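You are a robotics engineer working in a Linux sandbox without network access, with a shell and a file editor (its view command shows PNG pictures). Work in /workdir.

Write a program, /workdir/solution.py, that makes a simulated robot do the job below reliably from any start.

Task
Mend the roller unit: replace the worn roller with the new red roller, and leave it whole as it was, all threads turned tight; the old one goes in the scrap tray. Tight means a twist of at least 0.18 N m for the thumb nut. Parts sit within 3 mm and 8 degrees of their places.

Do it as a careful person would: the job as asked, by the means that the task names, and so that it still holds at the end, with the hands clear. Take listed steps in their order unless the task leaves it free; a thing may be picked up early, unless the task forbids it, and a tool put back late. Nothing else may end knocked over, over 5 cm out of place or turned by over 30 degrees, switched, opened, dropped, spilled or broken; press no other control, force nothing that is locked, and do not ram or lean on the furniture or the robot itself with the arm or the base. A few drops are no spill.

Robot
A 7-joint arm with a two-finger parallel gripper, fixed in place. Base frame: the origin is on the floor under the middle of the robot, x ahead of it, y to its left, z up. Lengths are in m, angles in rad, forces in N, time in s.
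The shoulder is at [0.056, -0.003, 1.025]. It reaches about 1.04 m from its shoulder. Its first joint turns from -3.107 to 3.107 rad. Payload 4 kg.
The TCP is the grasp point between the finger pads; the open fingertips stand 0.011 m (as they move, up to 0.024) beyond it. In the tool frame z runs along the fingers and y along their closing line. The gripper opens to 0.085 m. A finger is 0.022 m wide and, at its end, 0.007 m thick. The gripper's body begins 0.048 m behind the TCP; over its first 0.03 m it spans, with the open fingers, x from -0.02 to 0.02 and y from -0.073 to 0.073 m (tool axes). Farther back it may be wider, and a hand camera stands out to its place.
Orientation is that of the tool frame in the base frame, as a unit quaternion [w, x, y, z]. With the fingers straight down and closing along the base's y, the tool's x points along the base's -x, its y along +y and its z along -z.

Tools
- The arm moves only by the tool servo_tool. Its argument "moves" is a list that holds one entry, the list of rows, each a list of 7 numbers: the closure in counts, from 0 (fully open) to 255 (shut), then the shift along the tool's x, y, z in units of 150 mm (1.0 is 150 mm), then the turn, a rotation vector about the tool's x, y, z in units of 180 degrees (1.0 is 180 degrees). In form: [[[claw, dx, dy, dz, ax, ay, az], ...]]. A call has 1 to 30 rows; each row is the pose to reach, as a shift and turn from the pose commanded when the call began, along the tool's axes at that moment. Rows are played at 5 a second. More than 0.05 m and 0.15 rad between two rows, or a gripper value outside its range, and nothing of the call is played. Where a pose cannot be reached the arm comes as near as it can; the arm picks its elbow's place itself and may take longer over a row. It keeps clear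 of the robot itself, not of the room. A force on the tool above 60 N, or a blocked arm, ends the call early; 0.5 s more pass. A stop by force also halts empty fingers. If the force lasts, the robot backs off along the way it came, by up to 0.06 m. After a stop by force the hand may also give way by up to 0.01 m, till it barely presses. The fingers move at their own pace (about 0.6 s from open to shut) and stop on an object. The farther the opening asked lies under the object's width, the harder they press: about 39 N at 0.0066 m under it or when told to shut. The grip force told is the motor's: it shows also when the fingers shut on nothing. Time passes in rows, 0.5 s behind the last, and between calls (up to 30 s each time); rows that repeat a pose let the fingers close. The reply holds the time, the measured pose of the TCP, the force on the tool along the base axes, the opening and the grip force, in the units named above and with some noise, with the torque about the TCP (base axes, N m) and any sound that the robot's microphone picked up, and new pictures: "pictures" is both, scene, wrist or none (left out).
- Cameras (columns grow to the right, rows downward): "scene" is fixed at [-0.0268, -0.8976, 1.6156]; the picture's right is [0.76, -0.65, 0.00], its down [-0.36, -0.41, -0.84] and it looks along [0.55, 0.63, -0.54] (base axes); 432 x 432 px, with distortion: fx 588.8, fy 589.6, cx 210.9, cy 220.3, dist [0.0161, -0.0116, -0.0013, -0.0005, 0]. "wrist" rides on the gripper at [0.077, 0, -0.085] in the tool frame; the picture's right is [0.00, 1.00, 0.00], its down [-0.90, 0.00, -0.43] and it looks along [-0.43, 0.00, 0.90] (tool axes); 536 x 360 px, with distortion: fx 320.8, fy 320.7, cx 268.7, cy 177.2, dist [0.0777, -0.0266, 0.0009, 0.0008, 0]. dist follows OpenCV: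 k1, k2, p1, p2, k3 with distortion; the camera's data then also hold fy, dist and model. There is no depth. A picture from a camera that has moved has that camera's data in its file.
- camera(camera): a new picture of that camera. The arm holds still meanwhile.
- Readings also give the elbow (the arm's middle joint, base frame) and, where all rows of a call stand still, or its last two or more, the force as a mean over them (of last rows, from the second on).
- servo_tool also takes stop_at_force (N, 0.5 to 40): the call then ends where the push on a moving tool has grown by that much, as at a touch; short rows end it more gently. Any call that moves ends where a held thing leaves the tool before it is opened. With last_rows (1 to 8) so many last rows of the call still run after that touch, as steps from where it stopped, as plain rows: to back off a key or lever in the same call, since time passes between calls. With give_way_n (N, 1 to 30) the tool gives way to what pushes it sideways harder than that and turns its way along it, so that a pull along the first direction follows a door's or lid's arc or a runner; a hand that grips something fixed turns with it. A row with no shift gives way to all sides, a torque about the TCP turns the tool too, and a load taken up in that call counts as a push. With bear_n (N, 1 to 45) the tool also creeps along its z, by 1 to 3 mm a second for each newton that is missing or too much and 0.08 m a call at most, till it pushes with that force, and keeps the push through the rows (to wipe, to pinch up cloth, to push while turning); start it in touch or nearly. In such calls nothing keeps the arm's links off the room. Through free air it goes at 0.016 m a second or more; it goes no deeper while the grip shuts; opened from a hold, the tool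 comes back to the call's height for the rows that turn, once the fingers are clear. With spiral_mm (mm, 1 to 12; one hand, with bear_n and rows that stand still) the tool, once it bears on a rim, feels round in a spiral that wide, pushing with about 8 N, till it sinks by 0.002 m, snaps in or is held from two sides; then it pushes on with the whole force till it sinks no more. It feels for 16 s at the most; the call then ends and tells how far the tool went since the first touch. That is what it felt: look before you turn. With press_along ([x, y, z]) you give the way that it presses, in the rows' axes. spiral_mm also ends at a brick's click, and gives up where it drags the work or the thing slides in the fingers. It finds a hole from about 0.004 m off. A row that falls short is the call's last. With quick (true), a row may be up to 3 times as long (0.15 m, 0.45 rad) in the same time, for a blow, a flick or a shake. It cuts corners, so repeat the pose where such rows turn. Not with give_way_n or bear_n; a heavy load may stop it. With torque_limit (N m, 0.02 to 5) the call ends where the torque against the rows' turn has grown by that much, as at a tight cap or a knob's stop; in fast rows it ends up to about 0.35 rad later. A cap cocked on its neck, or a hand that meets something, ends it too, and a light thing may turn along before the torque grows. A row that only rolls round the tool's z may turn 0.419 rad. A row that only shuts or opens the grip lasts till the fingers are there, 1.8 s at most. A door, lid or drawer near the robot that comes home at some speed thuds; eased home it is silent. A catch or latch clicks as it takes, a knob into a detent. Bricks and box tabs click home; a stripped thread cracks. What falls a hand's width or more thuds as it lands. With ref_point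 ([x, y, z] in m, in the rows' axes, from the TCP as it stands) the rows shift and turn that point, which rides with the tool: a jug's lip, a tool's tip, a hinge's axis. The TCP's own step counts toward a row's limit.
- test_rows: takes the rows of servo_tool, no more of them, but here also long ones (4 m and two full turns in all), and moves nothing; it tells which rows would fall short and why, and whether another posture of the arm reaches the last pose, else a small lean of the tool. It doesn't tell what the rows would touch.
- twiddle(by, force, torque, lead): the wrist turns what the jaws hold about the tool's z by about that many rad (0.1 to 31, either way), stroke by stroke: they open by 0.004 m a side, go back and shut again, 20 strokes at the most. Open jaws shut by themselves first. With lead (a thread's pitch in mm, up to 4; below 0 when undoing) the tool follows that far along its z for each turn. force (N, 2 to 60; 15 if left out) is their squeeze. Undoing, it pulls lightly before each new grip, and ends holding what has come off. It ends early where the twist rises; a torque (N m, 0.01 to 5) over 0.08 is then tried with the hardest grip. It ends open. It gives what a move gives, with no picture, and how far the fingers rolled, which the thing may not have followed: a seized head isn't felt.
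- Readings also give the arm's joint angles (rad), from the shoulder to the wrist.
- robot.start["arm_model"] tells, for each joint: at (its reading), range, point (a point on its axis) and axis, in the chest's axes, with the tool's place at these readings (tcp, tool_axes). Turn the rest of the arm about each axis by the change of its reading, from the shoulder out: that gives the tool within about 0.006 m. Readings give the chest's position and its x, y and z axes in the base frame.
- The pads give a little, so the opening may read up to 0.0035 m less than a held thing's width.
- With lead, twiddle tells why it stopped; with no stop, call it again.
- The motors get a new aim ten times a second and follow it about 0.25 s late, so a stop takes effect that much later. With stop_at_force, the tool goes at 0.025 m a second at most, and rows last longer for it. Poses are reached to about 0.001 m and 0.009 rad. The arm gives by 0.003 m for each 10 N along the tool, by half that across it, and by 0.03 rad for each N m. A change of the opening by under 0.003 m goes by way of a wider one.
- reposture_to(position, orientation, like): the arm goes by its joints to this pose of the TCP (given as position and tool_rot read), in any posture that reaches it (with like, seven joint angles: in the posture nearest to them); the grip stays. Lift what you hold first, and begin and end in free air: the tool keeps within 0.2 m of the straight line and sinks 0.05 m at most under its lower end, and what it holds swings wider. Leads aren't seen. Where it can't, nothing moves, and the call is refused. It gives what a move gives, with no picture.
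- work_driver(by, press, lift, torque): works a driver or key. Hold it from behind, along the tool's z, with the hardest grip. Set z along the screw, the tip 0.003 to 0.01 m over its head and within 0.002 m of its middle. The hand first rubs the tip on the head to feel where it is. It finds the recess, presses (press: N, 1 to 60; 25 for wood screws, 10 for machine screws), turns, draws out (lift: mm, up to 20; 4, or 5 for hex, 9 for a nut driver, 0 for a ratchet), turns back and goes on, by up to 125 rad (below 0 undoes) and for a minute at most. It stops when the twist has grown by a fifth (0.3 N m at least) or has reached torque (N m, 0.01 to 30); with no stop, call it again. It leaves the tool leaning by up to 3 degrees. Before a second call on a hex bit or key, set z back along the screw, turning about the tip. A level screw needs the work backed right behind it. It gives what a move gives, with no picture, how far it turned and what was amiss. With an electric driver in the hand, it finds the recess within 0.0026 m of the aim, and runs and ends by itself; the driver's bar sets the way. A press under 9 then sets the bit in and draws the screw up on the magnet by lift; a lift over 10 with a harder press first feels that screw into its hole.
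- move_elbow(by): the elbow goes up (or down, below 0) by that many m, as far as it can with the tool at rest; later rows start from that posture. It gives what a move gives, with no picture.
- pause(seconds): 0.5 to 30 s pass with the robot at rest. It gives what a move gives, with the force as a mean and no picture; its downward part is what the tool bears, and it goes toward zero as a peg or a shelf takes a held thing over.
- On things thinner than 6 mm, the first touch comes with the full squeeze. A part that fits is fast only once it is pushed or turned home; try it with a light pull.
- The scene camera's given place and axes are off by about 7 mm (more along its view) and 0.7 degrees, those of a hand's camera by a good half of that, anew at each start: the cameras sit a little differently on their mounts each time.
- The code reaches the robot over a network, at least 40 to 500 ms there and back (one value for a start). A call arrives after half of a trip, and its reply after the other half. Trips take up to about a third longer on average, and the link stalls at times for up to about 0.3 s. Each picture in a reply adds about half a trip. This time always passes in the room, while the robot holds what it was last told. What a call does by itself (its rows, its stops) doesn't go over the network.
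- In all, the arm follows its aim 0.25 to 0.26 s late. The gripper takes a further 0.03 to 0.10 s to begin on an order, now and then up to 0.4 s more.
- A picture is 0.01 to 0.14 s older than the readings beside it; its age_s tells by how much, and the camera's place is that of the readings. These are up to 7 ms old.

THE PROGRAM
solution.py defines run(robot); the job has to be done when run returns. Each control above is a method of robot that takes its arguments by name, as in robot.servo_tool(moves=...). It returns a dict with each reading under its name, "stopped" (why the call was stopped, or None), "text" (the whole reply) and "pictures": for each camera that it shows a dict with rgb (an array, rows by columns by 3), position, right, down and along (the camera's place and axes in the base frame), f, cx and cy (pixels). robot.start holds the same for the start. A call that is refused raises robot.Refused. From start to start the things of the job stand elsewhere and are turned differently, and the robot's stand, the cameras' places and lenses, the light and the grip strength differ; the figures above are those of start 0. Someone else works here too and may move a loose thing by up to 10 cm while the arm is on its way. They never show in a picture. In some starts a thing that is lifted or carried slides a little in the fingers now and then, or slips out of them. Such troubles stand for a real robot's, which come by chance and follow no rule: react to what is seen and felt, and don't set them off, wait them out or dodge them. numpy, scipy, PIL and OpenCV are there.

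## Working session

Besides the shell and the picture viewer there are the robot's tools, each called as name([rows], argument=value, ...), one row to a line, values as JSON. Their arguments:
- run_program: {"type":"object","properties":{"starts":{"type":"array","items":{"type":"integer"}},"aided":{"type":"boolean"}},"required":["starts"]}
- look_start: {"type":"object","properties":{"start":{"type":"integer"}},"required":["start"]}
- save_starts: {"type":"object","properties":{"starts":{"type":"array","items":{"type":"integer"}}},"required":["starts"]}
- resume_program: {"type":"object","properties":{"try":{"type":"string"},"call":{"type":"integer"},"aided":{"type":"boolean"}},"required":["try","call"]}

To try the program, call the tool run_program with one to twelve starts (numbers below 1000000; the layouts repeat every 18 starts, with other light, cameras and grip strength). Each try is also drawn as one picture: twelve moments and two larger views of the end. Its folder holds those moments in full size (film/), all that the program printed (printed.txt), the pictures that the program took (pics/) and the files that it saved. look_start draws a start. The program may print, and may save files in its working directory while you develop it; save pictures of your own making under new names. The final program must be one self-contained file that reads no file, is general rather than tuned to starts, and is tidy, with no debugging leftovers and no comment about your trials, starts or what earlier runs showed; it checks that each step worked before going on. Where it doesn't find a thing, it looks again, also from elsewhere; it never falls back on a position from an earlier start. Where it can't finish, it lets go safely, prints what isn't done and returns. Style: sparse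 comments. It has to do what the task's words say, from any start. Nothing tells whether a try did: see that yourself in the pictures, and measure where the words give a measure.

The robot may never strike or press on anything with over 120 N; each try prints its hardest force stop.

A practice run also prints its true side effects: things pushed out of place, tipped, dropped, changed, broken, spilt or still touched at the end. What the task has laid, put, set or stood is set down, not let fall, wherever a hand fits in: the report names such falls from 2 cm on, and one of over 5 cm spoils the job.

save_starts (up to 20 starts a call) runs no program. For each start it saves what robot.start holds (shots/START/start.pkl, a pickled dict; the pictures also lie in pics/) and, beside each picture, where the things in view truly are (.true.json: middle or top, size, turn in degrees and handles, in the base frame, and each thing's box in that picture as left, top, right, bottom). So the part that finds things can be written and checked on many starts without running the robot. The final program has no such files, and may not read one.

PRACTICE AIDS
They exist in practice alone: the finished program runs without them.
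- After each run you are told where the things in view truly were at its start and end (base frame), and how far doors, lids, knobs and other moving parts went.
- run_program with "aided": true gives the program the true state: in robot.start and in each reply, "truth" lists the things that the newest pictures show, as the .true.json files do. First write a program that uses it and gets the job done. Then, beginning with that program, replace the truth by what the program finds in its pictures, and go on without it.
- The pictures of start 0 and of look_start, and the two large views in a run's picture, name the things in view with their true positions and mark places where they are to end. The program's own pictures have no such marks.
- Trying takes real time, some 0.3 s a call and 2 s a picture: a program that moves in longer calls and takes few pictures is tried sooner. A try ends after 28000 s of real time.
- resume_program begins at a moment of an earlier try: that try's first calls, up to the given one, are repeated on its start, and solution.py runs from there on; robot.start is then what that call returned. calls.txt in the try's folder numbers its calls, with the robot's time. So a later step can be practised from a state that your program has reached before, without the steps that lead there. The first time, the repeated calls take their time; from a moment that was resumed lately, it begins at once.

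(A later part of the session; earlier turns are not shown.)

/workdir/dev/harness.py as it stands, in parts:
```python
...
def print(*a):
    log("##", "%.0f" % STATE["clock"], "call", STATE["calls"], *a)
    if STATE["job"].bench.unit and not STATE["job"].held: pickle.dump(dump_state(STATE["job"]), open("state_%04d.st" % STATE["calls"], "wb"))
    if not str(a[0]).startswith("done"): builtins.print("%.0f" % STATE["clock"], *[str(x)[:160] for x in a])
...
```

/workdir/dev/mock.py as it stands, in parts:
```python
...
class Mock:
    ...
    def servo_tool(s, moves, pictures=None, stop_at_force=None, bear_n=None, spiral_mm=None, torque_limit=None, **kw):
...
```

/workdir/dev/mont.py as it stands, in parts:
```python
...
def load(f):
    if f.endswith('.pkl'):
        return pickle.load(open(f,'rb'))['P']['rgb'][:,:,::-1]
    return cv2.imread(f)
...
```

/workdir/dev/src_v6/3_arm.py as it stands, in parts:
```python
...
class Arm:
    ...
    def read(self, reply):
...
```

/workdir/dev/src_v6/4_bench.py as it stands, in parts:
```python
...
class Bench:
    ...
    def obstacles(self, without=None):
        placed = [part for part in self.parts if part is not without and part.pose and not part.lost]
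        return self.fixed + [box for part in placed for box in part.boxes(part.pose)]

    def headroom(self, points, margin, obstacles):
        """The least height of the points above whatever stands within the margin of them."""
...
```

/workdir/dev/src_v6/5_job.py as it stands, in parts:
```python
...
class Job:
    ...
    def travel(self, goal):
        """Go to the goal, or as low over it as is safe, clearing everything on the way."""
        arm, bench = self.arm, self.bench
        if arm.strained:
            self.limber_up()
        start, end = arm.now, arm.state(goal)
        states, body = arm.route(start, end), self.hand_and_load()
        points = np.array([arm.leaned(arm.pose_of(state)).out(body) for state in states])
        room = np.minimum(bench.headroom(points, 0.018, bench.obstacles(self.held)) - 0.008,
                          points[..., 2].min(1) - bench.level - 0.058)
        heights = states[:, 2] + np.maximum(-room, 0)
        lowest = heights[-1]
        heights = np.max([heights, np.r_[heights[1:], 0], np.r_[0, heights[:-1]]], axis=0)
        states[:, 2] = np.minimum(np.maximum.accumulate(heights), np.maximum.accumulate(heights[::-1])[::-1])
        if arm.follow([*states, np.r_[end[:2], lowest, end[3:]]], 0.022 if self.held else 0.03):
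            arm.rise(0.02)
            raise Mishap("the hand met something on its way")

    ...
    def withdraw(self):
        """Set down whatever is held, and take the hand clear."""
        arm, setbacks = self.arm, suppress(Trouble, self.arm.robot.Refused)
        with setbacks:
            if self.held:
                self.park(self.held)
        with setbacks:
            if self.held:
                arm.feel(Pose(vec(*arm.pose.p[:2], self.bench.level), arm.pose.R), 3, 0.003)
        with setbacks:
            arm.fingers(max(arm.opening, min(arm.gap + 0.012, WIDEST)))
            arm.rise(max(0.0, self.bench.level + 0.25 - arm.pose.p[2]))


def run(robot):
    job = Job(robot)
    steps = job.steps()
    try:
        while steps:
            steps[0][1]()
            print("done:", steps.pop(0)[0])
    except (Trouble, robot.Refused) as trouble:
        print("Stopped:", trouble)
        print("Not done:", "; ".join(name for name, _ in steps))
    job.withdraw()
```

resume_program(try="036_start204", call=332)

```text
start 204: the program ran to its end; ended at 821 s after 0 calls; force stops 0; side effects: unit roller is still touched; picture: runs/037_start204/film.png
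truly, at the start (base frame, m): red roller middle [0.626, -0.112, 0.765], turned -83.0 degrees; knurled roller middle [0.71, -0.15, 0.791], turned -90.0 degrees; guide roller middle [0.71, -0.194, 0.791], turned -90.0 degrees; top plate middle [0.71, -0.15, 0.834], turned -90.0 degrees; finger guard middle [0.71, -0.15, 0.855], turned -90.0 degrees; spacer sleeve middle [0.71, -0.238, 0.838], turned -90.0 degrees; thumb nut middle [0.71, -0.062, 0.857], turned -90.0 degrees; thumb nut middle [0.71, -0.238, 0.857], turned -90.0 degrees; worn roller middle [0.71, -0.106, 0.791], turned -90.0 degrees; unit scrap top [0.602, 0.171, 0.744], turned -91.0 degrees
truly, at the end (base frame, m): red roller middle [0.578, -0.154, 1.034], turned -90.0 degrees; knurled roller middle [0.71, -0.15, 0.791], turned -90.0 degrees; guide roller middle [0.71, -0.194, 0.791], turned -90.0 degrees; thrust collar middle [0.636, -0.314, 0.744], turned -90.0 degrees; thrust collar middle [0.71, -0.15, 0.82], turned -90.0 degrees; thrust collar middle [0.71, -0.194, 0.82], turned -90.0 degrees; top plate middle [0.455, -0.375, 0.748], turned -90.0 degrees; finger guard middle [0.475, -0.15, 0.75], turned -90.0 degrees; spacer sleeve middle [0.584, -0.013, 0.747], turned -90.0 degrees; spacer sleeve middle [0.586, -0.287, 0.747], turned -90.0 degrees; thumb nut middle [0.525, -0.016, 0.748], turned -107.0 degrees; thumb nut middle [0.526, -0.292, 0.748], turned 129.0 degrees; worn roller middle [0.602, 0.17, 0.769], turned -2.0 degrees; unit scrap top [0.602, 0.171, 0.744], turned -91.0 degrees
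clock: 821.2
position: [0.5793, -0.1504, 1.0709]
tool_rot: [-0.001, -0.707, 0.707, 0.001]
contact_force: [0.3, 0.7, -0.4]
moment: [-0.01, 0.0, 0.01]
finger_gap: 0.0323
grasp_force: 37.1
joint angles: [-0.206, 0.567, 0.157, 1.004, -0.084, 1.578, -1.232]
elbow: [0.28, -0.0524, 1.3771]
joints allow a turn about the tool's z of: [2.094, -4.712]
chest position: [0.0, -0.0, 1.025]
chest axes: [[1.0, 0.0, 0.0], [0.0, 1.0, 0.0], [0.0, 0.0, 1.0]]
```

```bash
cd /workdir; cp dev/clean_v6.py solution.py
```

```text
(no output)
```

```bash
cd /workdir; cat > solution.py <<'EOF'
def run(robot):
    print(robot.start["text"])
    print(robot.start.get("stopped"))
EOF
ls runs/036_start204/pics | grep json | awk -F_ '$1>270 && $1<345' | while read f; do python3 -c "
import json;d=json.load(open('runs/036_start204/pics/$f'));print('$f',d['position'],d['along'])"; done
```

```text
274_wrist.json [0.7091, -0.2263, 0.9682] [0.0009, 0.4305, -0.9026]
287_wrist.json [0.4547, -0.4532, 0.8985] [-0.0064, 0.4339, -0.9009]
290_wrist.json [0.7104, -0.2075, 0.9938] [-0.0063, 0.4339, -0.901]
293_wrist.json [0.7096, -0.1835, 0.9618] [-0.002, 0.4296, -0.9029]
307_wrist.json [0.6339, -0.3924, 0.9041] [0.0016, 0.4325, -0.9017]
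311_wrist.json [0.6009, 0.0897, 1.0152] [-0.0037, 0.4274, -0.904]
314_wrist.json [0.7091, -0.1838, 0.9349] [0.0003, 0.4332, -0.9012]
326_wrist.json [0.6021, 0.0911, 1.0141] [-0.0044, 0.439, -0.8985]
329_wrist.json [0.6013, 0.0921, 0.9093] [-0.0037, 0.4291, -0.9033]
331_wrist.json [0.6266, -0.1896, 0.9043] [-0.0036, 0.4288, -0.9034]
337_wrist.json [0.7088, -0.1827, 0.9776] [-0.0007, 0.4292, -0.9032]
```

resume_program(try="036_start204", call=330)

```text
start 204: the program ran to its end; ended at 810 s after 0 calls; force stops 0; side effects: unit roller is still touched; picture: runs/038_start204/film.png
truly, at the start (base frame, m): red roller middle [0.626, -0.112, 0.765], turned -83.0 degrees; knurled roller middle [0.71, -0.15, 0.791], turned -90.0 degrees; guide roller middle [0.71, -0.194, 0.791], turned -90.0 degrees; top plate middle [0.71, -0.15, 0.834], turned -90.0 degrees; finger guard middle [0.71, -0.15, 0.855], turned -90.0 degrees; spacer sleeve middle [0.71, -0.238, 0.838], turned -90.0 degrees; thumb nut middle [0.71, -0.062, 0.857], turned -90.0 degrees; thumb nut middle [0.71, -0.238, 0.857], turned -90.0 degrees; worn roller middle [0.71, -0.106, 0.791], turned -90.0 degrees; unit scrap top [0.602, 0.171, 0.744], turned -91.0 degrees
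truly, at the end (base frame, m): red roller middle [0.579, -0.154, 0.798], turned -90.0 degrees; knurled roller middle [0.71, -0.15, 0.791], turned -90.0 degrees; guide roller middle [0.71, -0.194, 0.791], turned -90.0 degrees; thrust collar middle [0.636, -0.314, 0.744], turned -90.0 degrees; thrust collar middle [0.71, -0.15, 0.82], turned -90.0 degrees; thrust collar middle [0.71, -0.194, 0.82], turned -90.0 degrees; top plate middle [0.455, -0.375, 0.748], turned -90.0 degrees; finger guard middle [0.475, -0.15, 0.75], turned -90.0 degrees; spacer sleeve middle [0.584, -0.013, 0.747], turned -90.0 degrees; spacer sleeve middle [0.586, -0.287, 0.747], turned -90.0 degrees; thumb nut middle [0.525, -0.016, 0.748], turned -107.0 degrees; thumb nut middle [0.526, -0.292, 0.748], turned 129.0 degrees; worn roller middle [0.602, 0.17, 0.769], turned -2.0 degrees; unit scrap top [0.602, 0.171, 0.744], turned -91.0 degrees; scrap tray middle [0.602, 0.171, 0.759], turned -91.0 degrees; roller unit leaflet middle [0.995, -0.107, 0.873], turned -74.0 degrees
clock: 810.3
position: [0.58, -0.1507, 0.8349]
tool_rot: [0.0, -0.707, 0.707, 0.0]
contact_force: [0.3, 0.7, -0.4]
moment: [-0.01, 0.0, 0.01]
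finger_gap: 0.0323
grasp_force: 37.1
joint angles: [-0.216, 0.756, 0.117, 1.454, -0.098, 0.939, -1.211]
elbow: [0.34, -0.0674, 1.3291]
joints allow a turn about the tool's z of: [2.443, -5.061]
chest position: [0.0, -0.0, 1.025]
chest axes: [[1.0, 0.0, 0.0], [0.0, 1.0, 0.0], [0.0, 0.0, 1.0]]
None
```

```bash
cd /workdir; cp dev/clean_v6.py solution.py
```

```text
(no output)
```

```bash
cd /workdir; ls runs/036_start204/pics | grep json | awk -F_ '$1>325 && $1<420' | while read f; do python3 -c "
import json;d=json.load(open('runs/036_start204/pics/$f'));print('$f',d['position'],d['along'],{k:v for k,v in d.items() if k in ('clock','time','age_s')})"; done; python3 - <<'EOF'
import cv2,numpy as np
ims=[]
for n in (331,337,346,353,356,369,391,393,400):
    im=cv2.imread(f'/workdir/runs/036_start204/pics/{n}_wrist.png'); cv2.putText(im,str(n),(3,18),0,.7,(0,255,255),2); ims.append(im)
cv2.imwrite('/tmp/b.png',np.vstack([np.hstack(ims[k:k+3]) for k in (0,3,6)]))
EOF
```

```text
326_wrist.json [0.6021, 0.0911, 1.0141] [-0.0044, 0.439, -0.8985] {'age_s': 0.049}
329_wrist.json [0.6013, 0.0921, 0.9093] [-0.0037, 0.4291, -0.9033] {'age_s': 0.041}
331_wrist.json [0.6266, -0.1896, 0.9043] [-0.0036, 0.4288, -0.9034] {'age_s': 0.03}
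337_wrist.json [0.7088, -0.1827, 0.9776] [-0.0007, 0.4292, -0.9032] {'age_s': 0.036}
346_wrist.json [0.5793, -0.2281, 0.9044] [0.0021, 0.4328, -0.9014] {'age_s': 0.037}
353_wrist.json [0.6413, -0.2058, 1.0239] [0.001, 0.4269, -0.9044] {'age_s': 0.05}
356_wrist.json [0.6212, -0.2583, 0.9035] [-0.0983, 0.4186, -0.9028] {'age_s': 0.034}
369_wrist.json [0.6043, -0.2619, 0.905] [0.0016, 0.4318, -0.902] {'age_s': 0.034}
391_wrist.json [0.58, -0.2905, 0.9044] [-0.0004, 0.4315, -0.9022] {'age_s': 0.028}
393_wrist.json [0.5769, -0.299, 0.9048] [-0.0002, 0.4314, -0.9022] {'age_s': 0.044}
400_wrist.json [0.7089, -0.1833, 0.9775] [-0.0011, 0.4315, -0.9021] {'age_s': 0.035}
406_wrist.json [0.7103, -0.1833, 0.9366] [-0.0069, 0.4244, -0.9055] {'age_s': 0.054}
409_wrist.json [0.6359, -0.3922, 0.9059] [-0.0043, 0.4288, -0.9034] {'age_s': 0.049}
416_wrist.json [0.7085, -0.1838, 0.9531] [0.0044, 0.4346, -0.9006] {'age_s': 0.042}
```

View /tmp/b.png

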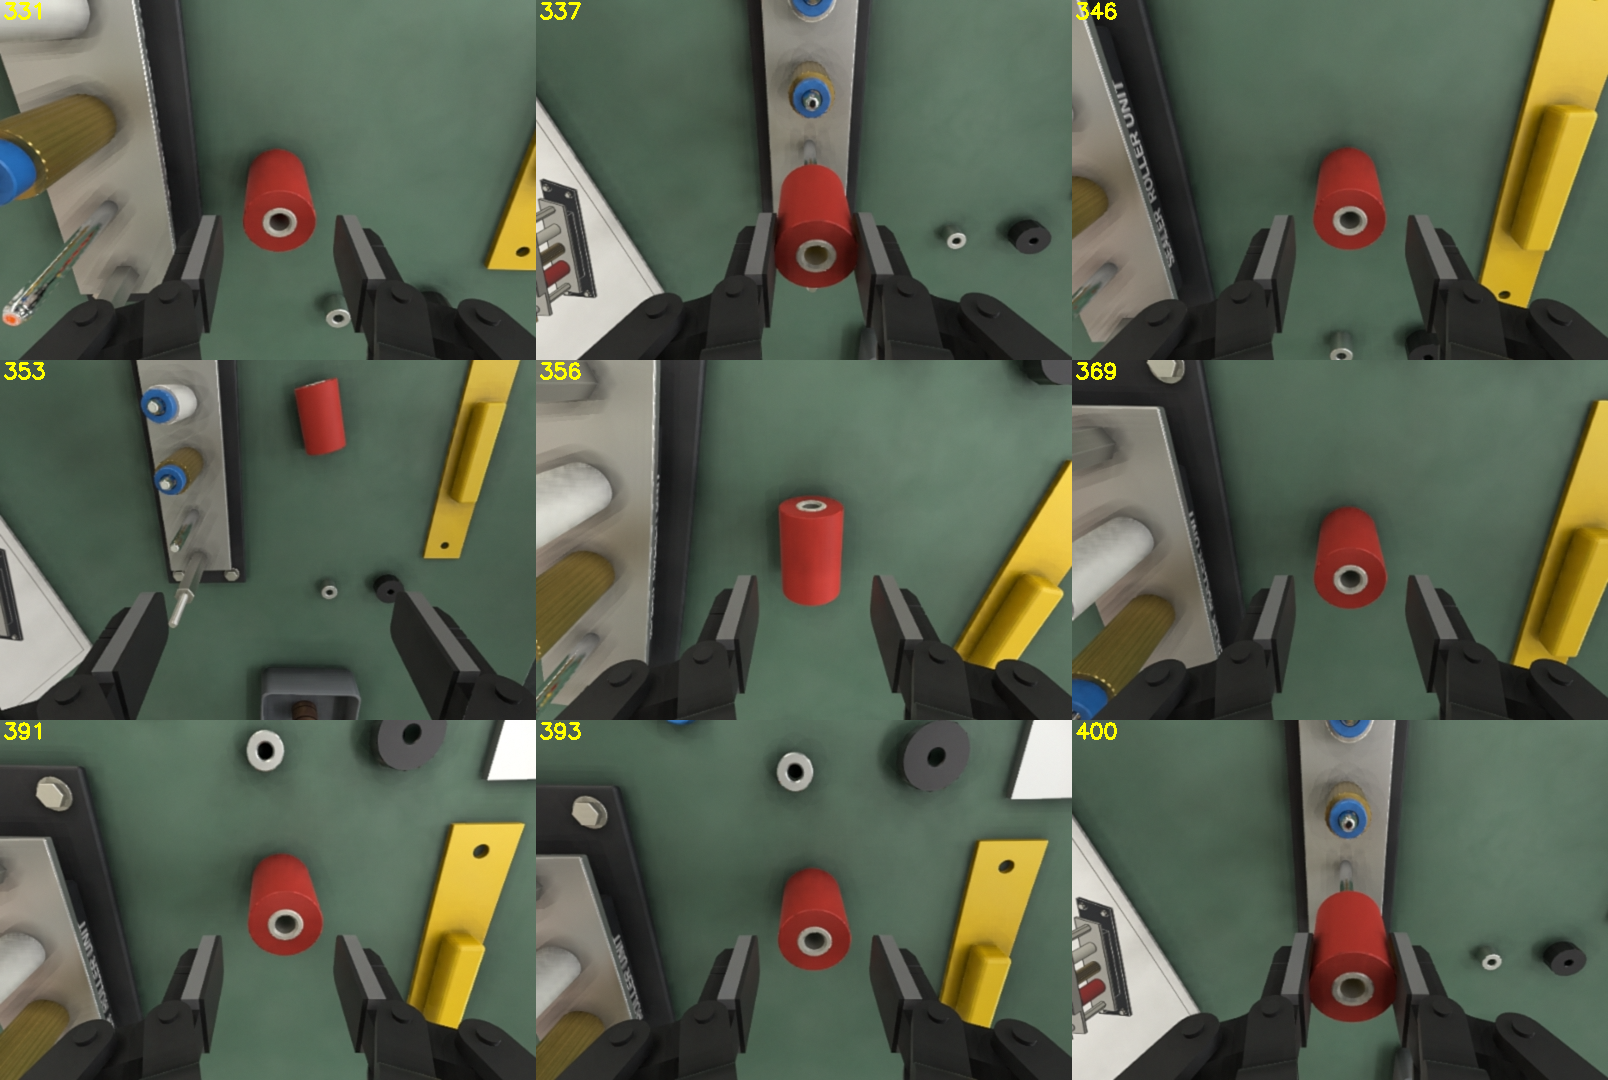

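```bash
cd /workdir; for r in 032_start105 033_start105; do echo == $r; cat runs/$r/printed.txt | head -30; cat runs/$r/solution.py | head -20; tail -3 runs/$r/calls.txt; done; sed -n 255,280p runs/031_start105/calls.txt; cat runs/031_start105/printed.txt | grep -v ^done; grep -l "falls short" runs/*/printed.txt; grep -h -B6 "## .*falls short" runs/03*/log.txt | cut -c1-330 | head -80
```

```text
== 032_start105
left thumb nut twist [-0.17, 0.17, -0.13, 0.13, 0.16, 0.01, -0.01, -0.04, 0.0, 0.26] [([0.66, 0.038, 0.857], -107.0), ([0.66, -0.138, 0.857], -123.0)] [([0.66, 0.038, 0.857], -107.0), ([0.66, -0.138, 0.857], -123.0)]
right thumb nut twist [0.31] [([0.66, 0.038, 0.857], -107.0), ([0.66, -0.138, 0.857], -123.0)] [([0.66, 0.038, 0.857], -107.0), ([0.66, -0.138, 0.857], -123.0)]
clock 1132 calls 506 pics 61
"""Replace the worn roller of the roller unit.

The unit is stripped onto the bench and built up again in the leaflet's order.
Parts are found by fitting their outlines to pictures of the hand camera, whose
mounting error is measured on the unit itself.
"""
from contextlib import suppress
from dataclasses import dataclass, replace
from functools import cache, cached_property
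from itertools import product
from typing import Callable

import cv2
import numpy as np
from scipy.optimize import least_squares
from scipy.spatial.transform import Rotation

PI = np.pi
UP = np.array([0.0, 0.0, 1.0])

504 1127.4 s servo_tool
505 1128.6 s servo_tool
506 1132.4 s servo_tool
== 033_start105
clock: 590.2
position: [0.6601, -0.0046, 0.8183]
tool_rot: [0.01, 0.708, -0.706, 0.009]
contact_force: [0.6, -0.8, 0.8]
moment: [-0.01, 0.0, 0.01]
finger_gap: 0.0311
grasp_force: 36.1
joint angles: [0.009, 0.899, 0.01, 1.203, 0.021, 1.042, -1.581]
elbow: [0.3896, -0.0036, 1.2836]
joints allow a turn about the tool's z of: [1.92, -5.236]
chest position: [0.0001, 0.0, 1.0249]
chest axes: [[1.0, 0.0, 0.0], [0.0, 1.0, 0.0], [0.0, 0.0, 1.0]]
stopped in row 16: the force on the tool changed by as much as was asked; the commanded pose now lies on the row's line, as far along as the tool got
[{'name': 'red roller', 'centre': [0.66, -0.006, 0.791], 'size': [0.032, 0.031, 0.05], 'yaw': -62.0, 'tilt': 1, 'foot_top_z': [0.766, 0.817]}]
[{'name': 'red roller', 'centre': [0.66, -0.006, 0.791], 'size': [0.032, 0.031, 0.05], 'yaw': -62.0, 'tilt': 1, 'foot_top_z': [0.766, 0.817]}]
def run(robot):
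    print(robot.start["text"][:900])
    print([t for t in robot.start.get("truth") or [] if "red" in t["name"]])
    r = robot.camera(camera="wrist")
    print([t for t in r.get("truth") or [] if "red" in t["name"]])
263 586.2 s servo_tool
264 590.2 s servo_tool
265 590.3 s camera
255 568.8 s servo_tool
256 570.6 s servo_tool
257 576.1 s servo_tool
258 577.3 s servo_tool
259 578.1 s servo_tool
260 579.0 s servo_tool
261 579.8 s servo_tool
262 580.6 s servo_tool
263 586.2 s servo_tool
264 590.2 s servo_tool
265 591.6 s servo_tool
266 593.0 s servo_tool
267 594.6 s servo_tool
268 596.0 s servo_tool
269 601.4 s servo_tool
270 606.8 s servo_tool
271 609.2 s servo_tool
272 612.1 s reposture_to
273 616.4 s servo_tool
274 617.1 s servo_tool
275 618.5 s servo_tool
276 622.3 s servo_tool
277 623.1 s servo_tool
278 624.4 s servo_tool
279 627.8 s servo_tool
280 628.6 s servo_tool
red roller: the arm falls short
left thumb nut: it slipped out of the fingers
runs/009_start14/printed.txt
runs/021_start12/printed.txt
runs/024_start12/printed.txt
runs/028_start10/printed.txt
runs/031_start105/printed.txt
runs/036_start204/printed.txt
```

```bash
cd /workdir; cat > solution.py <<'EOF'
def run(robot):
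    print(robot.start["text"])
    print(robot.start.get("stopped"))
    rows = [[255, 0, 0, -0.005 * k / 0.15, 0, 0, 0] for k in range(1, 25)]
    print(robot.servo_tool(moves=[rows], stop_at_force=20)["text"])
EOF
```

```text
(no output)
```

resume_program(try="036_start204", call=326)

```text
start 204: the program ran to its end; ended at 801 s after 1 calls; force stops 0; side effects: unit roller is still touched; picture: runs/039_start204/film.png
truly, at the start (base frame, m): red roller middle [0.626, -0.112, 0.765], turned -83.0 degrees; knurled roller middle [0.71, -0.15, 0.791], turned -90.0 degrees; guide roller middle [0.71, -0.194, 0.791], turned -90.0 degrees; top plate middle [0.71, -0.15, 0.834], turned -90.0 degrees; finger guard middle [0.71, -0.15, 0.855], turned -90.0 degrees; spacer sleeve middle [0.71, -0.238, 0.838], turned -90.0 degrees; thumb nut middle [0.71, -0.062, 0.857], turned -90.0 degrees; thumb nut middle [0.71, -0.238, 0.857], turned -90.0 degrees; worn roller middle [0.71, -0.106, 0.791], turned -90.0 degrees; unit scrap top [0.602, 0.171, 0.744], turned -91.0 degrees
truly, at the end (base frame, m): red roller middle [0.708, -0.108, 0.975], turned -90.0 degrees; knurled roller middle [0.71, -0.15, 0.791], turned -90.0 degrees; guide roller middle [0.71, -0.194, 0.791], turned -90.0 degrees; thrust collar middle [0.636, -0.314, 0.744], turned -90.0 degrees; thrust collar middle [0.71, -0.15, 0.82], turned -90.0 degrees; thrust collar middle [0.71, -0.194, 0.82], turned -90.0 degrees; top plate middle [0.455, -0.375, 0.748], turned -90.0 degrees; finger guard middle [0.475, -0.15, 0.75], turned -90.0 degrees; spacer sleeve middle [0.584, -0.013, 0.747], turned -90.0 degrees; spacer sleeve middle [0.586, -0.287, 0.747], turned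 -90.0 degrees; thumb nut middle [0.525, -0.016, 0.748], turned -107.0 degrees; thumb nut middle [0.526, -0.292, 0.748], turned 129.0 degrees; worn roller middle [0.602, 0.17, 0.769], turned -2.0 degrees; unit scrap top [0.602, 0.171, 0.744], turned -91.0 degrees; roller unit leaflet middle [0.995, -0.107, 0.873], turned -74.0 degrees; scrap tray middle [0.602, 0.171, 0.759], turned -91.0 degrees
clock: 795.7
position: [0.6997, -0.11, 0.8943]
tool_rot: [0.02, 0.708, -0.706, -0.012]
contact_force: [-17.2, -2.5, 7.5]
moment: [-0.18, 1.06, 0.04]
finger_gap: 0.0319
grasp_force: 37.1
joint angles: [-0.12, 0.995, 0.136, 0.742, -0.096, 1.456, -1.358]
elbow: [0.409, -0.0484, 1.2521]
joints allow a turn about the tool's z of: [1.92, -4.712]
chest position: [-0.0007, 0.0, 1.0247]
chest axes: [[1.0, 0.0, 0.0006], [0.0, 1.0, 0.0001], [-0.0006, -0.0001, 1.0]]
None
clock: 801.2
position: [0.7103, -0.105, 1.012]
tool_rot: [0.001, 0.71, -0.705, 0.0]
contact_force: [-0.4, 0.0, -0.7]
moment: [0.03, 0.05, 0.0]
finger_gap: 0.0319
grasp_force: 36.9
joint angles: [-0.136, 0.984, 0.138, 0.379, -0.117, 1.78, -1.374]
elbow: [0.4057, -0.0555, 1.2538]
joints allow a turn about the tool's z of: [1.745, -4.538]
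chest position: [-0.0001, 0.0003, 1.0247]
chest axes: [[1.0, 0.0, 0.0], [0.0, 1.0, 0.0], [0.0, 0.0, 1.0]]
```

```bash
cd /workdir; cp dev/clean_v6.py solution.py
```

```text
(no output)
```

```bash
cd /workdir; cat dev/ed.py; cat dev/torture.py; python3 - <<'EOF'
p='/workdir/dev/src/5_job.py'
s=open(p).read()
def sub(a,b):
    global s
    assert s.count(a)==1,a
    s=s.replace(a,b)
sub("""        room = np.minimum(bench.headroom(points, 0.018, bench.obstacles(self.held)) - 0.008,
""","""        clearance = 0.022 if self.held else 0.008       # a load may hang lower than it was gripped
        room = np.minimum(bench.headroom(points, 0.018, bench.obstacles(self.held)) - clearance,
""")
sub("suppress(Trouble, self.arm.robot.Refused)\n        with setbacks","suppress(Exception)\n        with setbacks")
sub("    except (Trouble, robot.Refused) as trouble:\n","    except Exception as trouble:\n")
open(p,'w').write(s)
EOF
dev/build.sh dev/harness.py dev/torture.py; diff -u dev/src_v6/5_job.py dev/src/5_job.py
```

```text
def sub(p, *pairs):
    s=open('/workdir/dev/src/'+p).read()
    for a,b in zip(pairs[::2],pairs[1::2]):
        assert s.count(a)==1,(p,a,s.count(a))
        s=s.replace(a,b)
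    open('/workdir/dev/src/'+p,'w').write(s)
def swap(p, first, last, new):
    """replace from the line starting with first up to (not including) the line starting with last"""
    s=open('/workdir/dev/src/'+p).read()
    assert s.count(first)==1,(first,s.count(first)); i=s.index(first); j=s.index(last,i+1)
    open('/workdir/dev/src/'+p,'w').write(s[:i]+new+s[j:])
drops({n: 2 for n in ("left thumb nut", "right thumb nut", "left spacer sleeve", "right spacer sleeve", "thrust collar", "worn roller", "red roller", "finger guard", "top plate")}, chance=0.4, most=6)
1924 solution.py
--- dev/src_v6/5_job.py	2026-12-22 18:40:59.703571288 +0000
+++ dev/src/5_job.py	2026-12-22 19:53:34.961239437 +0000
@@ -69,7 +69,8 @@
         start, end = arm.now, arm.state(goal)
         states, body = arm.route(start, end), self.hand_and_load()
         points = np.array([arm.leaned(arm.pose_of(state)).out(body) for state in states])
-        room = np.minimum(bench.headroom(points, 0.018, bench.obstacles(self.held)) - 0.008,
+        clearance = 0.022 if self.held else 0.008       # a load may hang lower than it was gripped
+        room = np.minimum(bench.headroom(points, 0.018, bench.obstacles(self.held)) - clearance,
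                           points[..., 2].min(1) - bench.level - 0.058)
         heights = states[:, 2] + np.maximum(-room, 0)
         lowest = heights[-1]
@@ -797,7 +798,7 @@
 
     def withdraw(self):
         """Set down whatever is held, and take the hand clear."""
-        arm, setbacks = self.arm, suppress(Trouble, self.arm.robot.Refused)
+        arm, setbacks = self.arm, suppress(Exception)
         with setbacks:
             if self.held:
                 self.park(self.held)
@@ -816,7 +817,7 @@
         while steps:
             steps[0][1]()
             print("done:", steps.pop(0)[0])
-    except (Trouble, robot.Refused) as trouble:
+    except Exception as trouble:
         print("Stopped:", trouble)
         print("Not done:", "; ".join(name for name, _ in steps))
     job.withdraw()
```

run_program(starts=[300,301,302,303,304,305,306,307,308,309], aided=true)

```text
start 300: the program ran to its end; ended at 962 s after 364 calls; force stops 0; side effects: none; picture: runs/040_start300/film.png
truly, at the start (base frame, m): red roller middle [0.771, 0.023, 0.765], turned 121.0 degrees; knurled roller middle [0.66, -0.1, 0.791], turned -90.0 degrees; guide roller middle [0.66, -0.144, 0.791], turned -90.0 degrees; top plate middle [0.66, -0.1, 0.834], turned -90.0 degrees; finger guard middle [0.66, -0.1, 0.855], turned -90.0 degrees; thumb nut middle [0.66, -0.012, 0.857], turned -90.0 degrees; thumb nut middle [0.66, -0.188, 0.857], turned -90.0 degrees; worn roller middle [0.66, -0.056, 0.791], turned -90.0 degrees; unit scrap top [0.729, 0.266, 0.744], turned -84.0 degrees
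truly, at the end (base frame, m): red roller middle [0.771, 0.023, 0.765], turned 121.0 degrees; knurled roller middle [0.661, -0.1, 0.791], turned -90.0 degrees; guide roller middle [0.66, -0.144, 0.791], turned -90.0 degrees; thrust collar middle [0.66, -0.056, 0.82], turned -91.0 degrees; thrust collar middle [0.66, -0.1, 0.82], turned -90.0 degrees; thrust collar middle [0.66, -0.144, 0.82], turned -88.0 degrees; top plate middle [0.588, -0.104, 0.751], turned -88.0 degrees; finger guard middle [0.545, -0.101, 0.75], turned -86.0 degrees; spacer sleeve middle [0.531, 0.044, 0.747], turned -103.0 degrees; spacer sleeve middle [0.535, -0.237, 0.747], turned -148.0 degrees; thumb nut middle [0.474, 0.039, 0.748], turned -88.0 degrees; thumb nut middle [0.475, -0.24, 0.748], turned 117.0 degrees; worn roller middle [0.66, -0.056, 0.791], turned -91.0 degrees; unit scrap top [0.729, 0.266, 0.744], turned -84.0 degrees; roller unit leaflet middle [0.945, -0.083, 0.873], turned -89.0 degrees
343 DROP right thumb nut ['travel', 'set_down', 'park']
347 right thumb nut: it slipped out of the fingers
412 DROP finger guard ['travel', 'set_down', 'park']
416 finger guard: it slipped out of the fingers
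456 finger guard: it lay too close to its neighbours to be gripped
495 DROP left spacer sleeve ['travel', 'set_down', 'park']
498 left spacer sleeve: it slipped out of the fingers
536 DROP right spacer sleeve ['travel', 'set_down', 'park']
539 right spacer sleeve: it slipped out of the fingers
564 DROP right spacer sleeve ['travel', 'set_down', 'park']
569 right spacer sleeve: it slipped out of the fingers
703 DROP top plate ['travel', 'set_down', 'park']
708 top plate: it slipped out of the fingers
749 top plate: the fingers did not close on it
788 top plate: the fingers met something on the way down
806 top plate: the fingers met something on the way down
826 top plate: the fingers met something on the way down
845 top plate: the fingers met something on the way down
862 top plate: the fingers met something on the way down
878 top plate: the fingers met something on the way down
896 top plate: the fingers met something on the way down
915 top plate: the fingers met something on the way down
934 top plate: the fingers met something on the way down
952 top plate: the fingers met something on the way down
952 Stopped: the top plate did not get there in 12 attempts
952 Not done: take off the top plate; tell which roller is worn; take off the thrust collar; put the worn roller in the scrap tray; fit the red roller; fit the thrust collar;
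clock 962 calls 364 pics 56

start 301: the program ran to its end; ended at 1312 s after 507 calls; force stops 0; side effects: unit nut1 on the floor; picture: runs/040_start301/film.png
truly, at the start (base frame, m): red roller middle [0.673, -0.295, 0.765], turned 159.0 degrees; knurled roller middle [0.71, -0.05, 0.791], turned -90.0 degrees; guide roller middle [0.71, -0.094, 0.791], turned -90.0 degrees; top plate middle [0.71, -0.05, 0.834], turned -90.0 degrees; finger guard middle [0.71, -0.05, 0.855], turned -90.0 degrees; spacer sleeve middle [0.71, 0.038, 0.838], turned -90.0 degrees; thumb nut middle [0.71, 0.038, 0.857], turned -90.0 degrees; thumb nut middle [0.71, -0.138, 0.857], turned -90.0 degrees; worn roller middle [0.71, -0.006, 0.791], turned -90.0 degrees; unit scrap top [0.612, 0.299, 0.744], turned -95.0 degrees; scrap tray middle [0.612, 0.299, 0.759], turned -95.0 degrees
truly, at the end (base frame, m): red roller middle [0.71, -0.006, 0.791], turned 159.0 degrees; knurled roller middle [0.71, -0.05, 0.791], turned -90.0 degrees; guide roller middle [0.71, -0.094, 0.791], turned -90.0 degrees; top plate middle [0.71, -0.049, 0.834], turned -90.0 degrees; finger guard middle [0.711, -0.049, 0.855], turned -90.0 degrees; thumb nut middle [0.517, 0.09, 0.751], turned -96.0 degrees; worn roller middle [0.614, 0.298, 0.76], turned 175.0 degrees; unit scrap top [0.612, 0.299, 0.744], turned -95.0 degrees; scrap tray middle [0.612, 0.299, 0.759], turned -95.0 degrees
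386 DROP finger guard ['travel', 'set_down', 'park']
390 finger guard: it slipped out of the fingers
431 finger guard: it lay too close to its neighbours to be gripped
607 DROP worn roller ['travel', 'set_down', 'scrap']
610 worn roller: it slipped out of the fingers
751 DROP top plate ['travel', 'insert', 'transfer']
754 top plate: it slipped out of the fingers
888 DROP finger guard ['travel', 'insert', 'transfer']
893 finger guard: it slipped out of the fingers
960 DROP right thumb nut ['travel', 'insert', 'transfer']
965 right thumb nut: it slipped out of the fingers
1303 Stopped: the right thumb nut is not to be found
1303 Not done: fit the right thumb nut; fit the left thumb nut; tighten the left thumb nut; tighten the right thumb nut; check the finished unit; check the scrap tray
clock 1312 calls 507 pics 91

start 302: the program ran to its end; ended at 954 s after 335 calls; force stops 0; side effects: none; picture: runs/040_start302/film.png
truly, at the start (base frame, m): red roller middle [0.743, -0.356, 0.765], turned -101.0 degrees; knurled roller middle [0.66, -0.05, 0.791], turned -90.0 degrees; guide roller middle [0.66, -0.094, 0.791], turned -90.0 degrees; top plate middle [0.66, -0.05, 0.834], turned -90.0 degrees; finger guard middle [0.66, -0.05, 0.855], turned -90.0 degrees; thumb nut middle [0.66, 0.038, 0.857], turned -90.0 degrees; thumb nut middle [0.66, -0.138, 0.857], turned -90.0 degrees; worn roller middle [0.66, -0.006, 0.791], turned -90.0 degrees; unit scrap top [0.759, 0.233, 0.744], turned -72.0 degrees
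truly, at the end (base frame, m): red roller middle [0.743, -0.356, 0.765], turned -101.0 degrees; knurled roller middle [0.66, -0.05, 0.791], turned -90.0 degrees; guide roller middle [0.66, -0.094, 0.791], turned -90.0 degrees; thrust collar middle [0.639, -0.024, 0.77], turned 9.0 degrees; thrust collar middle [0.66, -0.05, 0.82], turned -90.0 degrees; thrust collar middle [0.66, -0.094, 0.82], turned -90.0 degrees; top plate middle [0.468, -0.049, 0.748], turned -90.0 degrees; finger guard middle [0.549, -0.048, 0.75], turned -81.0 degrees; spacer sleeve middle [0.535, 0.086, 0.747], turned -90.0 degrees; spacer sleeve middle [0.536, -0.187, 0.747], turned -90.0 degrees; thumb nut middle [0.476, 0.091, 0.748], turned -124.0 degrees; thumb nut middle [0.475, -0.191, 0.748], turned -88.0 degrees; worn roller middle [0.66, -0.006, 0.791], turned -90.0 degrees; unit scrap top [0.759, 0.233, 0.744], turned -72.0 degrees; roller unit leaflet middle [0.902, -0.143, 0.873], turned -92.0 degrees; scrap tray middle [0.759, 0.233, 0.759], turned -72.0 degrees
206 DROP left thumb nut ['travel', 'set_down', 'park']
210 left thumb nut: it slipped out of the fingers
435 DROP finger guard ['travel', 'set_down', 'park']
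439 finger guard: it slipped out of the fingers
482 finger guard: it lay too close to its neighbours to be gripped
629 DROP thrust collar ['travel', 'set_down', 'park']
632 thrust collar: it slipped out of the fingers
660 thrust collar: the fingers met something on the way down
689 thrust collar: the fingers met something on the way down
718 thrust collar: the fingers met something on the way down
750 thrust collar: the fingers met something on the way down
772 thrust collar: the fingers met something on the way down
802 thrust collar: the fingers met something on the way down
824 thrust collar: the fingers met something on the way down
851 thrust collar: the fingers met something on the way down
880 thrust collar: the fingers met something on the way down
916 thrust collar: the fingers met something on the way down
946 thrust collar: the fingers met something on the way down
946 Stopped: the thrust collar did not get there in 12 attempts
946 Not done: take off the thrust collar; put the worn roller in the scrap tray; fit the red roller; fit the thrust collar; fit the top plate; fit the right spacer sleeve; fi
clock 954 calls 335 pics 43

start 303: the program ran to its end; ended at 1015 s after 386 calls; force stops 0; side effects: none; picture: runs/040_start303/film.png
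truly, at the start (base frame, m): red roller middle [0.637, -0.308, 0.765], turned -60.0 degrees; knurled roller middle [0.66, -0.05, 0.791], turned -90.0 degrees; guide roller middle [0.66, -0.094, 0.791], turned -90.0 degrees; top plate middle [0.66, -0.05, 0.834], turned -90.0 degrees; finger guard middle [0.66, -0.05, 0.855], turned -90.0 degrees; spacer sleeve middle [0.66, 0.038, 0.838], turned -90.0 degrees; thumb nut middle [0.66, 0.038, 0.857], turned -90.0 degrees; thumb nut middle [0.66, -0.138, 0.857], turned -90.0 degrees; worn roller middle [0.66, -0.006, 0.791], turned -90.0 degrees; unit scrap top [0.73, 0.177, 0.744], turned -81.0 degrees
truly, at the end (base frame, m): red roller middle [0.66, -0.005, 0.791], turned -60.0 degrees; knurled roller middle [0.66, -0.05, 0.791], turned -90.0 degrees; guide roller middle [0.66, -0.094, 0.791], turned -90.0 degrees; thrust collar middle [0.66, -0.006, 0.82], turned -90.0 degrees; thrust collar middle [0.66, -0.05, 0.82], turned -90.0 degrees; thrust collar middle [0.661, -0.094, 0.82], turned -89.0 degrees; top plate middle [0.587, -0.048, 0.751], turned -89.0 degrees; finger guard middle [0.55, -0.05, 0.75], turned -90.0 degrees; spacer sleeve middle [0.535, 0.086, 0.747], turned -90.0 degrees; spacer sleeve middle [0.535, -0.187, 0.747], turned -90.0 degrees; thumb nut middle [0.474, 0.091, 0.748], turned -93.0 degrees; thumb nut middle [0.475, -0.191, 0.748], turned -88.0 degrees; worn roller middle [0.731, 0.177, 0.769], turned 7.0 degrees; unit scrap top [0.73, 0.177, 0.744], turned -81.0 degrees; scrap tray middle [0.73, 0.177, 0.759], turned -81.0 degrees; roller unit leaflet middle [0.982, -0.008, 0.873], turned -93.0 degrees
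203 DROP left thumb nut ['travel', 'set_down', 'park']
206 left thumb nut: it slipped out of the fingers
424 DROP finger guard ['travel', 'set_down', 'park']
428 finger guard: it slipped out of the fingers
470 finger guard: it lay too close to its neighbours to be gripped
650 DROP worn roller ['travel', 'set_down', 'scrap']
653 worn roller: it slipped out of the fingers
787 DROP top plate ['travel', 'insert', 'transfer']
791 top plate: it slipped out of the fingers
831 top plate: the fingers met something on the way down
852 top plate: the fingers met something on the way down
871 top plate: the fingers met something on the way down
890 top plate: the fingers met something on the way down
909 top plate: the fingers met something on the way down
926 top plate: the fingers met something on the way down
937 top plate: the fingers met something on the way down
955 top plate: the fingers met something on the way down
967 top plate: the fingers met something on the way down
987 top plate: the fingers met something on the way down
1006 top plate: the fingers met something on the way down
1006 Stopped: the top plate did not get there in 12 attempts
1006 Not done: fit the top plate; fit the right spacer sleeve; fit the left spacer sleeve; fit the finger guard; fit the right thumb nut; fit the left thumb nut; tighten the l
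clock 1015 calls 386 pics 58

start 304: the program ran to its end; ended at 1521 s after 631 calls; force stops 0; side effects: none; picture: runs/040_start304/film.png
truly, at the start (base frame, m): red roller middle [0.677, -0.191, 0.765], turned -125.0 degrees; knurled roller middle [0.61, -0.15, 0.791], turned -90.0 degrees; guide roller middle [0.61, -0.194, 0.791], turned -90.0 degrees; top plate middle [0.61, -0.15, 0.834], turned -90.0 degrees; finger guard middle [0.61, -0.15, 0.855], turned -90.0 degrees; thumb nut middle [0.61, -0.062, 0.857], turned -90.0 degrees; thumb nut middle [0.61, -0.238, 0.857], turned -90.0 degrees; worn roller middle [0.61, -0.106, 0.791], turned -90.0 degrees; unit scrap top [0.502, 0.099, 0.744], turned -58.0 degrees; scrap tray middle [0.502, 0.099, 0.759], turned -58.0 degrees
truly, at the end (base frame, m): red roller middle [0.61, -0.106, 0.791], turned -65.0 degrees; knurled roller middle [0.61, -0.15, 0.791], turned -90.0 degrees; guide roller middle [0.61, -0.194, 0.791], turned -90.0 degrees; top plate middle [0.611, -0.15, 0.834], turned -90.0 degrees; finger guard middle [0.611, -0.15, 0.855], turned -90.0 degrees; thumb nut middle [0.61, -0.062, 0.857], turned -158.0 degrees; thumb nut middle [0.61, -0.238, 0.857], turned 78.0 degrees; worn roller middle [0.505, 0.1, 0.769], turned 48.0 degrees; unit scrap top [0.502, 0.099, 0.744], turned -58.0 degrees; scrap tray middle [0.502, 0.099, 0.759], turned -58.0 degrees; roller unit leaflet middle [0.86, -0.047, 0.873], turned -82.0 degrees
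207 DROP left thumb nut ['travel', 'set_down', 'park']
211 left thumb nut: it slipped out of the fingers
465 DROP left spacer sleeve ['travel', 'set_down', 'park']
467 left spacer sleeve: it slipped out of the fingers
619 DROP worn roller ['travel', 'set_down', 'scrap']
623 worn roller: it slipped out of the fingers
795 DROP right spacer sleeve ['travel', 'insert', 'transfer']
799 right spacer sleeve: it slipped out of the fingers
913 DROP right spacer sleeve ['travel', 'insert', 'transfer']
918 right spacer sleeve: it slipped out of the fingers
1125 DROP right thumb nut ['travel', 'insert', 'transfer']
1128 right thumb nut: it slipped out of the fingers
clock 1521 calls 631 pics 75

start 305: the program ran to its end; ended at 1450 s after 583 calls; force stops 0; side effects: none; picture: runs/040_start305/film.png
truly, at the start (base frame, m): red roller middle [0.522, -0.375, 0.765], turned -32.0 degrees; knurled roller middle [0.66, -0.1, 0.791], turned -90.0 degrees; guide roller middle [0.66, -0.144, 0.791], turned -90.0 degrees; top plate middle [0.66, -0.1, 0.834], turned -90.0 degrees; finger guard middle [0.66, -0.1, 0.855], turned -90.0 degrees; thumb nut middle [0.66, -0.012, 0.857], turned -90.0 degrees; thumb nut middle [0.66, -0.188, 0.857], turned -90.0 degrees; worn roller middle [0.66, -0.056, 0.791], turned -90.0 degrees; unit scrap top [0.62, 0.2, 0.744], turned -97.0 degrees; scrap tray middle [0.62, 0.2, 0.759], turned -97.0 degrees
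truly, at the end (base frame, m): red roller middle [0.66, -0.056, 0.791], turned -47.0 degrees; knurled roller middle [0.66, -0.1, 0.791], turned -90.0 degrees; guide roller middle [0.66, -0.144, 0.791], turned -90.0 degrees; top plate middle [0.661, -0.099, 0.834], turned -90.0 degrees; finger guard middle [0.66, -0.099, 0.855], turned -90.0 degrees; thumb nut middle [0.66, -0.012, 0.857], turned -156.0 degrees; thumb nut middle [0.66, -0.188, 0.857], turned 94.0 degrees; worn roller middle [0.62, 0.2, 0.769], turned 32.0 degrees; unit scrap top [0.62, 0.2, 0.744], turned -97.0 degrees; scrap tray middle [0.62, 0.2, 0.759], turned -97.0 degrees
197 DROP left thumb nut ['travel', 'set_down', 'park']
200 left thumb nut: it slipped out of the fingers
459 DROP left spacer sleeve ['travel', 'set_down', 'park']
462 left spacer sleeve: it slipped out of the fingers
540 right spacer sleeve: it slipped out of the fingers
668 DROP worn roller ['travel', 'set_down', 'scrap']
672 worn roller: it slipped out of the fingers
695 DROP worn roller ['travel', 'set_down', 'scrap']
698 worn roller: it slipped out of the fingers
760 DROP red roller ['travel', 'insert', 'transfer']
767 red roller: it slipped out of the fingers
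1031 DROP finger guard ['travel', 'insert', 'transfer']
1034 finger guard: it slipped out of the fingers
clock 1450 calls 583 pics 77

start 306: the program ran to its end; ended at 1435 s after 458 calls; force stops 0; side effects: unit sleeve1 on the floor; picture: runs/040_start306/film.png
truly, at the start (base frame, m): red roller middle [0.772, -0.369, 0.765], turned 7.0 degrees; knurled roller middle [0.71, -0.15, 0.791], turned -90.0 degrees; guide roller middle [0.71, -0.194, 0.791], turned -90.0 degrees; top plate middle [0.71, -0.15, 0.834], turned -90.0 degrees; finger guard middle [0.71, -0.15, 0.855], turned -90.0 degrees; thumb nut middle [0.71, -0.062, 0.857], turned -90.0 degrees; thumb nut middle [0.71, -0.238, 0.857], turned -90.0 degrees; worn roller middle [0.71, -0.106, 0.791], turned -90.0 degrees; unit scrap top [0.617, 0.114, 0.744], turned -71.0 degrees
truly, at the end (base frame, m): red roller middle [0.772, -0.369, 0.765], turned 7.0 degrees; knurled roller middle [0.71, -0.15, 0.791], turned -90.0 degrees; guide roller middle [0.71, -0.194, 0.791], turned -90.0 degrees; top plate middle [0.71, -0.149, 0.834], turned -90.0 degrees; finger guard middle [0.5, -0.15, 0.75], turned -90.0 degrees; spacer sleeve middle [0.585, -0.011, 0.747], turned 175.0 degrees; thumb nut middle [0.525, -0.008, 0.748], turned -125.0 degrees; thumb nut middle [0.525, -0.29, 0.748], turned -138.0 degrees; worn roller middle [0.71, -0.106, 0.791], turned -90.0 degrees; unit scrap top [0.617, 0.114, 0.744], turned -71.0 degrees; scrap tray middle [0.617, 0.114, 0.759], turned -71.0 degrees; roller unit leaflet middle [0.969, -0.122, 0.873], turned -87.0 degrees
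230 DROP left thumb nut ['travel', 'set_down', 'park']
234 left thumb nut: it slipped out of the fingers
454 DROP right thumb nut ['travel', 'set_down', 'park']
458 right thumb nut: it slipped out of the fingers
496 DROP right thumb nut ['travel', 'set_down', 'park']
500 right thumb nut: it slipped out of the fingers
615 DROP left spacer sleeve ['travel', 'set_down', 'park']
617 left spacer sleeve: it slipped out of the fingers
630 DROP left spacer sleeve ['travel', 'set_down', 'park']
633 left spacer sleeve: it slipped out of the fingers
650 left spacer sleeve: it slipped out of the fingers
712 DROP right spacer sleeve ['travel', 'set_down', 'park']
715 right spacer sleeve: it slipped out of the fingers
775 right spacer sleeve: the fingers did not close on it
816 right spacer sleeve: the fingers did not close on it
855 right spacer sleeve: the fingers met something on the way down
1111 right spacer sleeve: the fingers did not close on it
1136 right spacer sleeve: the fingers did not close on it
1161 right spacer sleeve: the fingers did not close on it
1186 right spacer sleeve: the fingers did not close on it
1268 right spacer sleeve: the fingers did not close on it
1361 right spacer sleeve: the fingers did not close on it
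1397 right spacer sleeve: the fingers did not close on it
1424 right spacer sleeve: the fingers did not close on it
1424 Stopped: the right spacer sleeve did not get there in 12 attempts
1424 Not done: take off the right spacer sleeve; take off the top plate; tell which roller is worn; take off the thrust collar; put the worn roller in the scrap tray; fit the 
clock 1435 calls 458 pics 71

start 307: the program ran to its end; ended at 1573 s after 626 calls; force stops 0; side effects: none; picture: runs/040_start307/film.png
truly, at the start (base frame, m): red roller middle [0.456, -0.273, 0.765], turned 166.0 degrees; knurled roller middle [0.66, -0.05, 0.791], turned -90.0 degrees; guide roller middle [0.66, -0.094, 0.791], turned -90.0 degrees; top plate middle [0.66, -0.05, 0.834], turned -90.0 degrees; finger guard middle [0.66, -0.05, 0.855], turned -90.0 degrees; thumb nut middle [0.66, 0.038, 0.857], turned -90.0 degrees; thumb nut middle [0.66, -0.138, 0.857], turned -90.0 degrees; worn roller middle [0.66, -0.006, 0.791], turned -90.0 degrees; unit scrap top [0.539, 0.19, 0.744], turned -119.0 degrees
truly, at the end (base frame, m): red roller middle [0.66, -0.006, 0.791], turned -150.0 degrees; knurled roller middle [0.66, -0.05, 0.791], turned -90.0 degrees; guide roller middle [0.66, -0.094, 0.791], turned -90.0 degrees; top plate middle [0.661, -0.05, 0.834], turned -90.0 degrees; finger guard middle [0.661, -0.049, 0.855], turned -90.0 degrees; thumb nut middle [0.66, 0.038, 0.857], turned -111.0 degrees; thumb nut middle [0.66, -0.138, 0.857], turned -171.0 degrees; worn roller middle [0.539, 0.19, 0.769], turned -29.0 degrees; unit scrap top [0.539, 0.19, 0.744], turned -119.0 degrees; scrap tray middle [0.539, 0.19, 0.759], turned -119.0 degrees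; roller unit leaflet middle [0.848, -0.005, 0.873], turned -89.0 degrees
443 DROP right spacer sleeve ['travel', 'set_down', 'park']
446 right spacer sleeve: it slipped out of the fingers
617 DROP red roller ['travel', 'insert', 'transfer']
624 red roller: it slipped out of the fingers
776 DROP top plate ['travel', 'insert', 'transfer']
781 top plate: it slipped out of the fingers
825 top plate: it lay too close to its neighbours to be gripped
896 DROP right spacer sleeve ['travel', 'insert', 'transfer']
901 right spacer sleeve: it slipped out of the fingers
1068 DROP right thumb nut ['travel', 'insert', 'transfer']
1072 right thumb nut: it slipped out of the fingers
clock 1573 calls 626 pics 83

start 308: the program ran to its end; ended at 648 s after 223 calls; force stops 0; side effects: none; picture: runs/040_start308/film.png
truly, at the start (base frame, m): red roller middle [0.651, -0.205, 0.765], turned 111.0 degrees; knurled roller middle [0.56, -0.05, 0.791], turned -90.0 degrees; guide roller middle [0.56, -0.094, 0.791], turned -90.0 degrees; top plate middle [0.56, -0.05, 0.834], turned -90.0 degrees; finger guard middle [0.56, -0.05, 0.855], turned -90.0 degrees; thumb nut middle [0.56, 0.038, 0.857], turned -90.0 degrees; thumb nut middle [0.56, -0.138, 0.857], turned -90.0 degrees; worn roller middle [0.56, -0.006, 0.791], turned -90.0 degrees; unit scrap top [0.423, 0.223, 0.744], turned -83.0 degrees
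truly, at the end (base frame, m): red roller middle [0.651, -0.205, 0.765], turned 111.0 degrees; knurled roller middle [0.56, -0.05, 0.791], turned -90.0 degrees; guide roller middle [0.56, -0.094, 0.791], turned -90.0 degrees; top plate middle [0.56, -0.05, 0.834], turned -90.0 degrees; finger guard middle [0.495, -0.033, 0.752], turned -81.0 degrees; spacer sleeve middle [0.56, 0.038, 0.838], turned -90.0 degrees; spacer sleeve middle [0.56, -0.138, 0.838], turned -90.0 degrees; thumb nut middle [0.374, 0.09, 0.748], turned -90.0 degrees; thumb nut middle [0.43, -0.226, 0.748], turned 144.0 degrees; worn roller middle [0.56, -0.006, 0.791], turned -90.0 degrees; unit scrap top [0.423, 0.223, 0.744], turned -83.0 degrees; scrap tray middle [0.423, 0.223, 0.759], turned -83.0 degrees; roller unit leaflet middle [0.855, 0.048, 0.873], turned -103.0 degrees
373 right thumb nut: it slipped out of the fingers
508 DROP finger guard ['travel', 'set_down', 'park']
512 finger guard: it slipped out of the fingers
558 finger guard: it lay too close to its neighbours to be gripped
603 Stopped: there is no room for the finger guard
603 Not done: take off the finger guard; take off the left spacer sleeve; take off the right spacer sleeve; take off the top plate; tell which roller is worn; take off the th
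clock 648 calls 223 pics 25

start 309: the program ran to its end; ended at 1534 s after 584 calls; force stops 0; side effects: none; picture: runs/040_start309/film.png
truly, at the start (base frame, m): red roller middle [0.669, -0.259, 0.765], turned 137.0 degrees; knurled roller middle [0.66, -0.05, 0.791], turned -90.0 degrees; guide roller middle [0.66, -0.094, 0.791], turned -90.0 degrees; top plate middle [0.66, -0.05, 0.834], turned -90.0 degrees; finger guard middle [0.66, -0.05, 0.855], turned -90.0 degrees; spacer sleeve middle [0.66, 0.038, 0.838], turned -90.0 degrees; spacer sleeve middle [0.66, -0.138, 0.838], turned -90.0 degrees; thumb nut middle [0.66, 0.038, 0.857], turned -90.0 degrees; thumb nut middle [0.66, -0.138, 0.857], turned -90.0 degrees; worn roller middle [0.66, -0.006, 0.791], turned -90.0 degrees; unit scrap top [0.627, 0.277, 0.744], turned -81.0 degrees
truly, at the end (base frame, m): 
374 DROP right thumb nut ['travel', 'set_down', 'park']
377 right thumb nut: it slipped out of the fingers
557 DROP top plate ['travel', 'set_down', 'park']
560 top plate: it slipped out of the fingers
732 DROP red roller ['travel', 'insert', 'transfer']
737 red roller: it slipped out of the fingers
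816 DROP thrust collar ['travel', 'insert', 'transfer']
820 thrust collar: it slipped out of the fingers
876 DROP top plate ['travel', 'insert', 'transfer']
881 top plate: it slipped out of the fingers
926 top plate: it lay too close to its neighbours to be gripped
1005 DROP right spacer sleeve ['travel', 'insert', 'transfer']
1010 right spacer sleeve: it slipped out of the fingers
clock 1533 calls 584 pics 80
```

```bash
cd /workdir; cp dev/clean_v6.py solution.py
```

```text
(no output)
```

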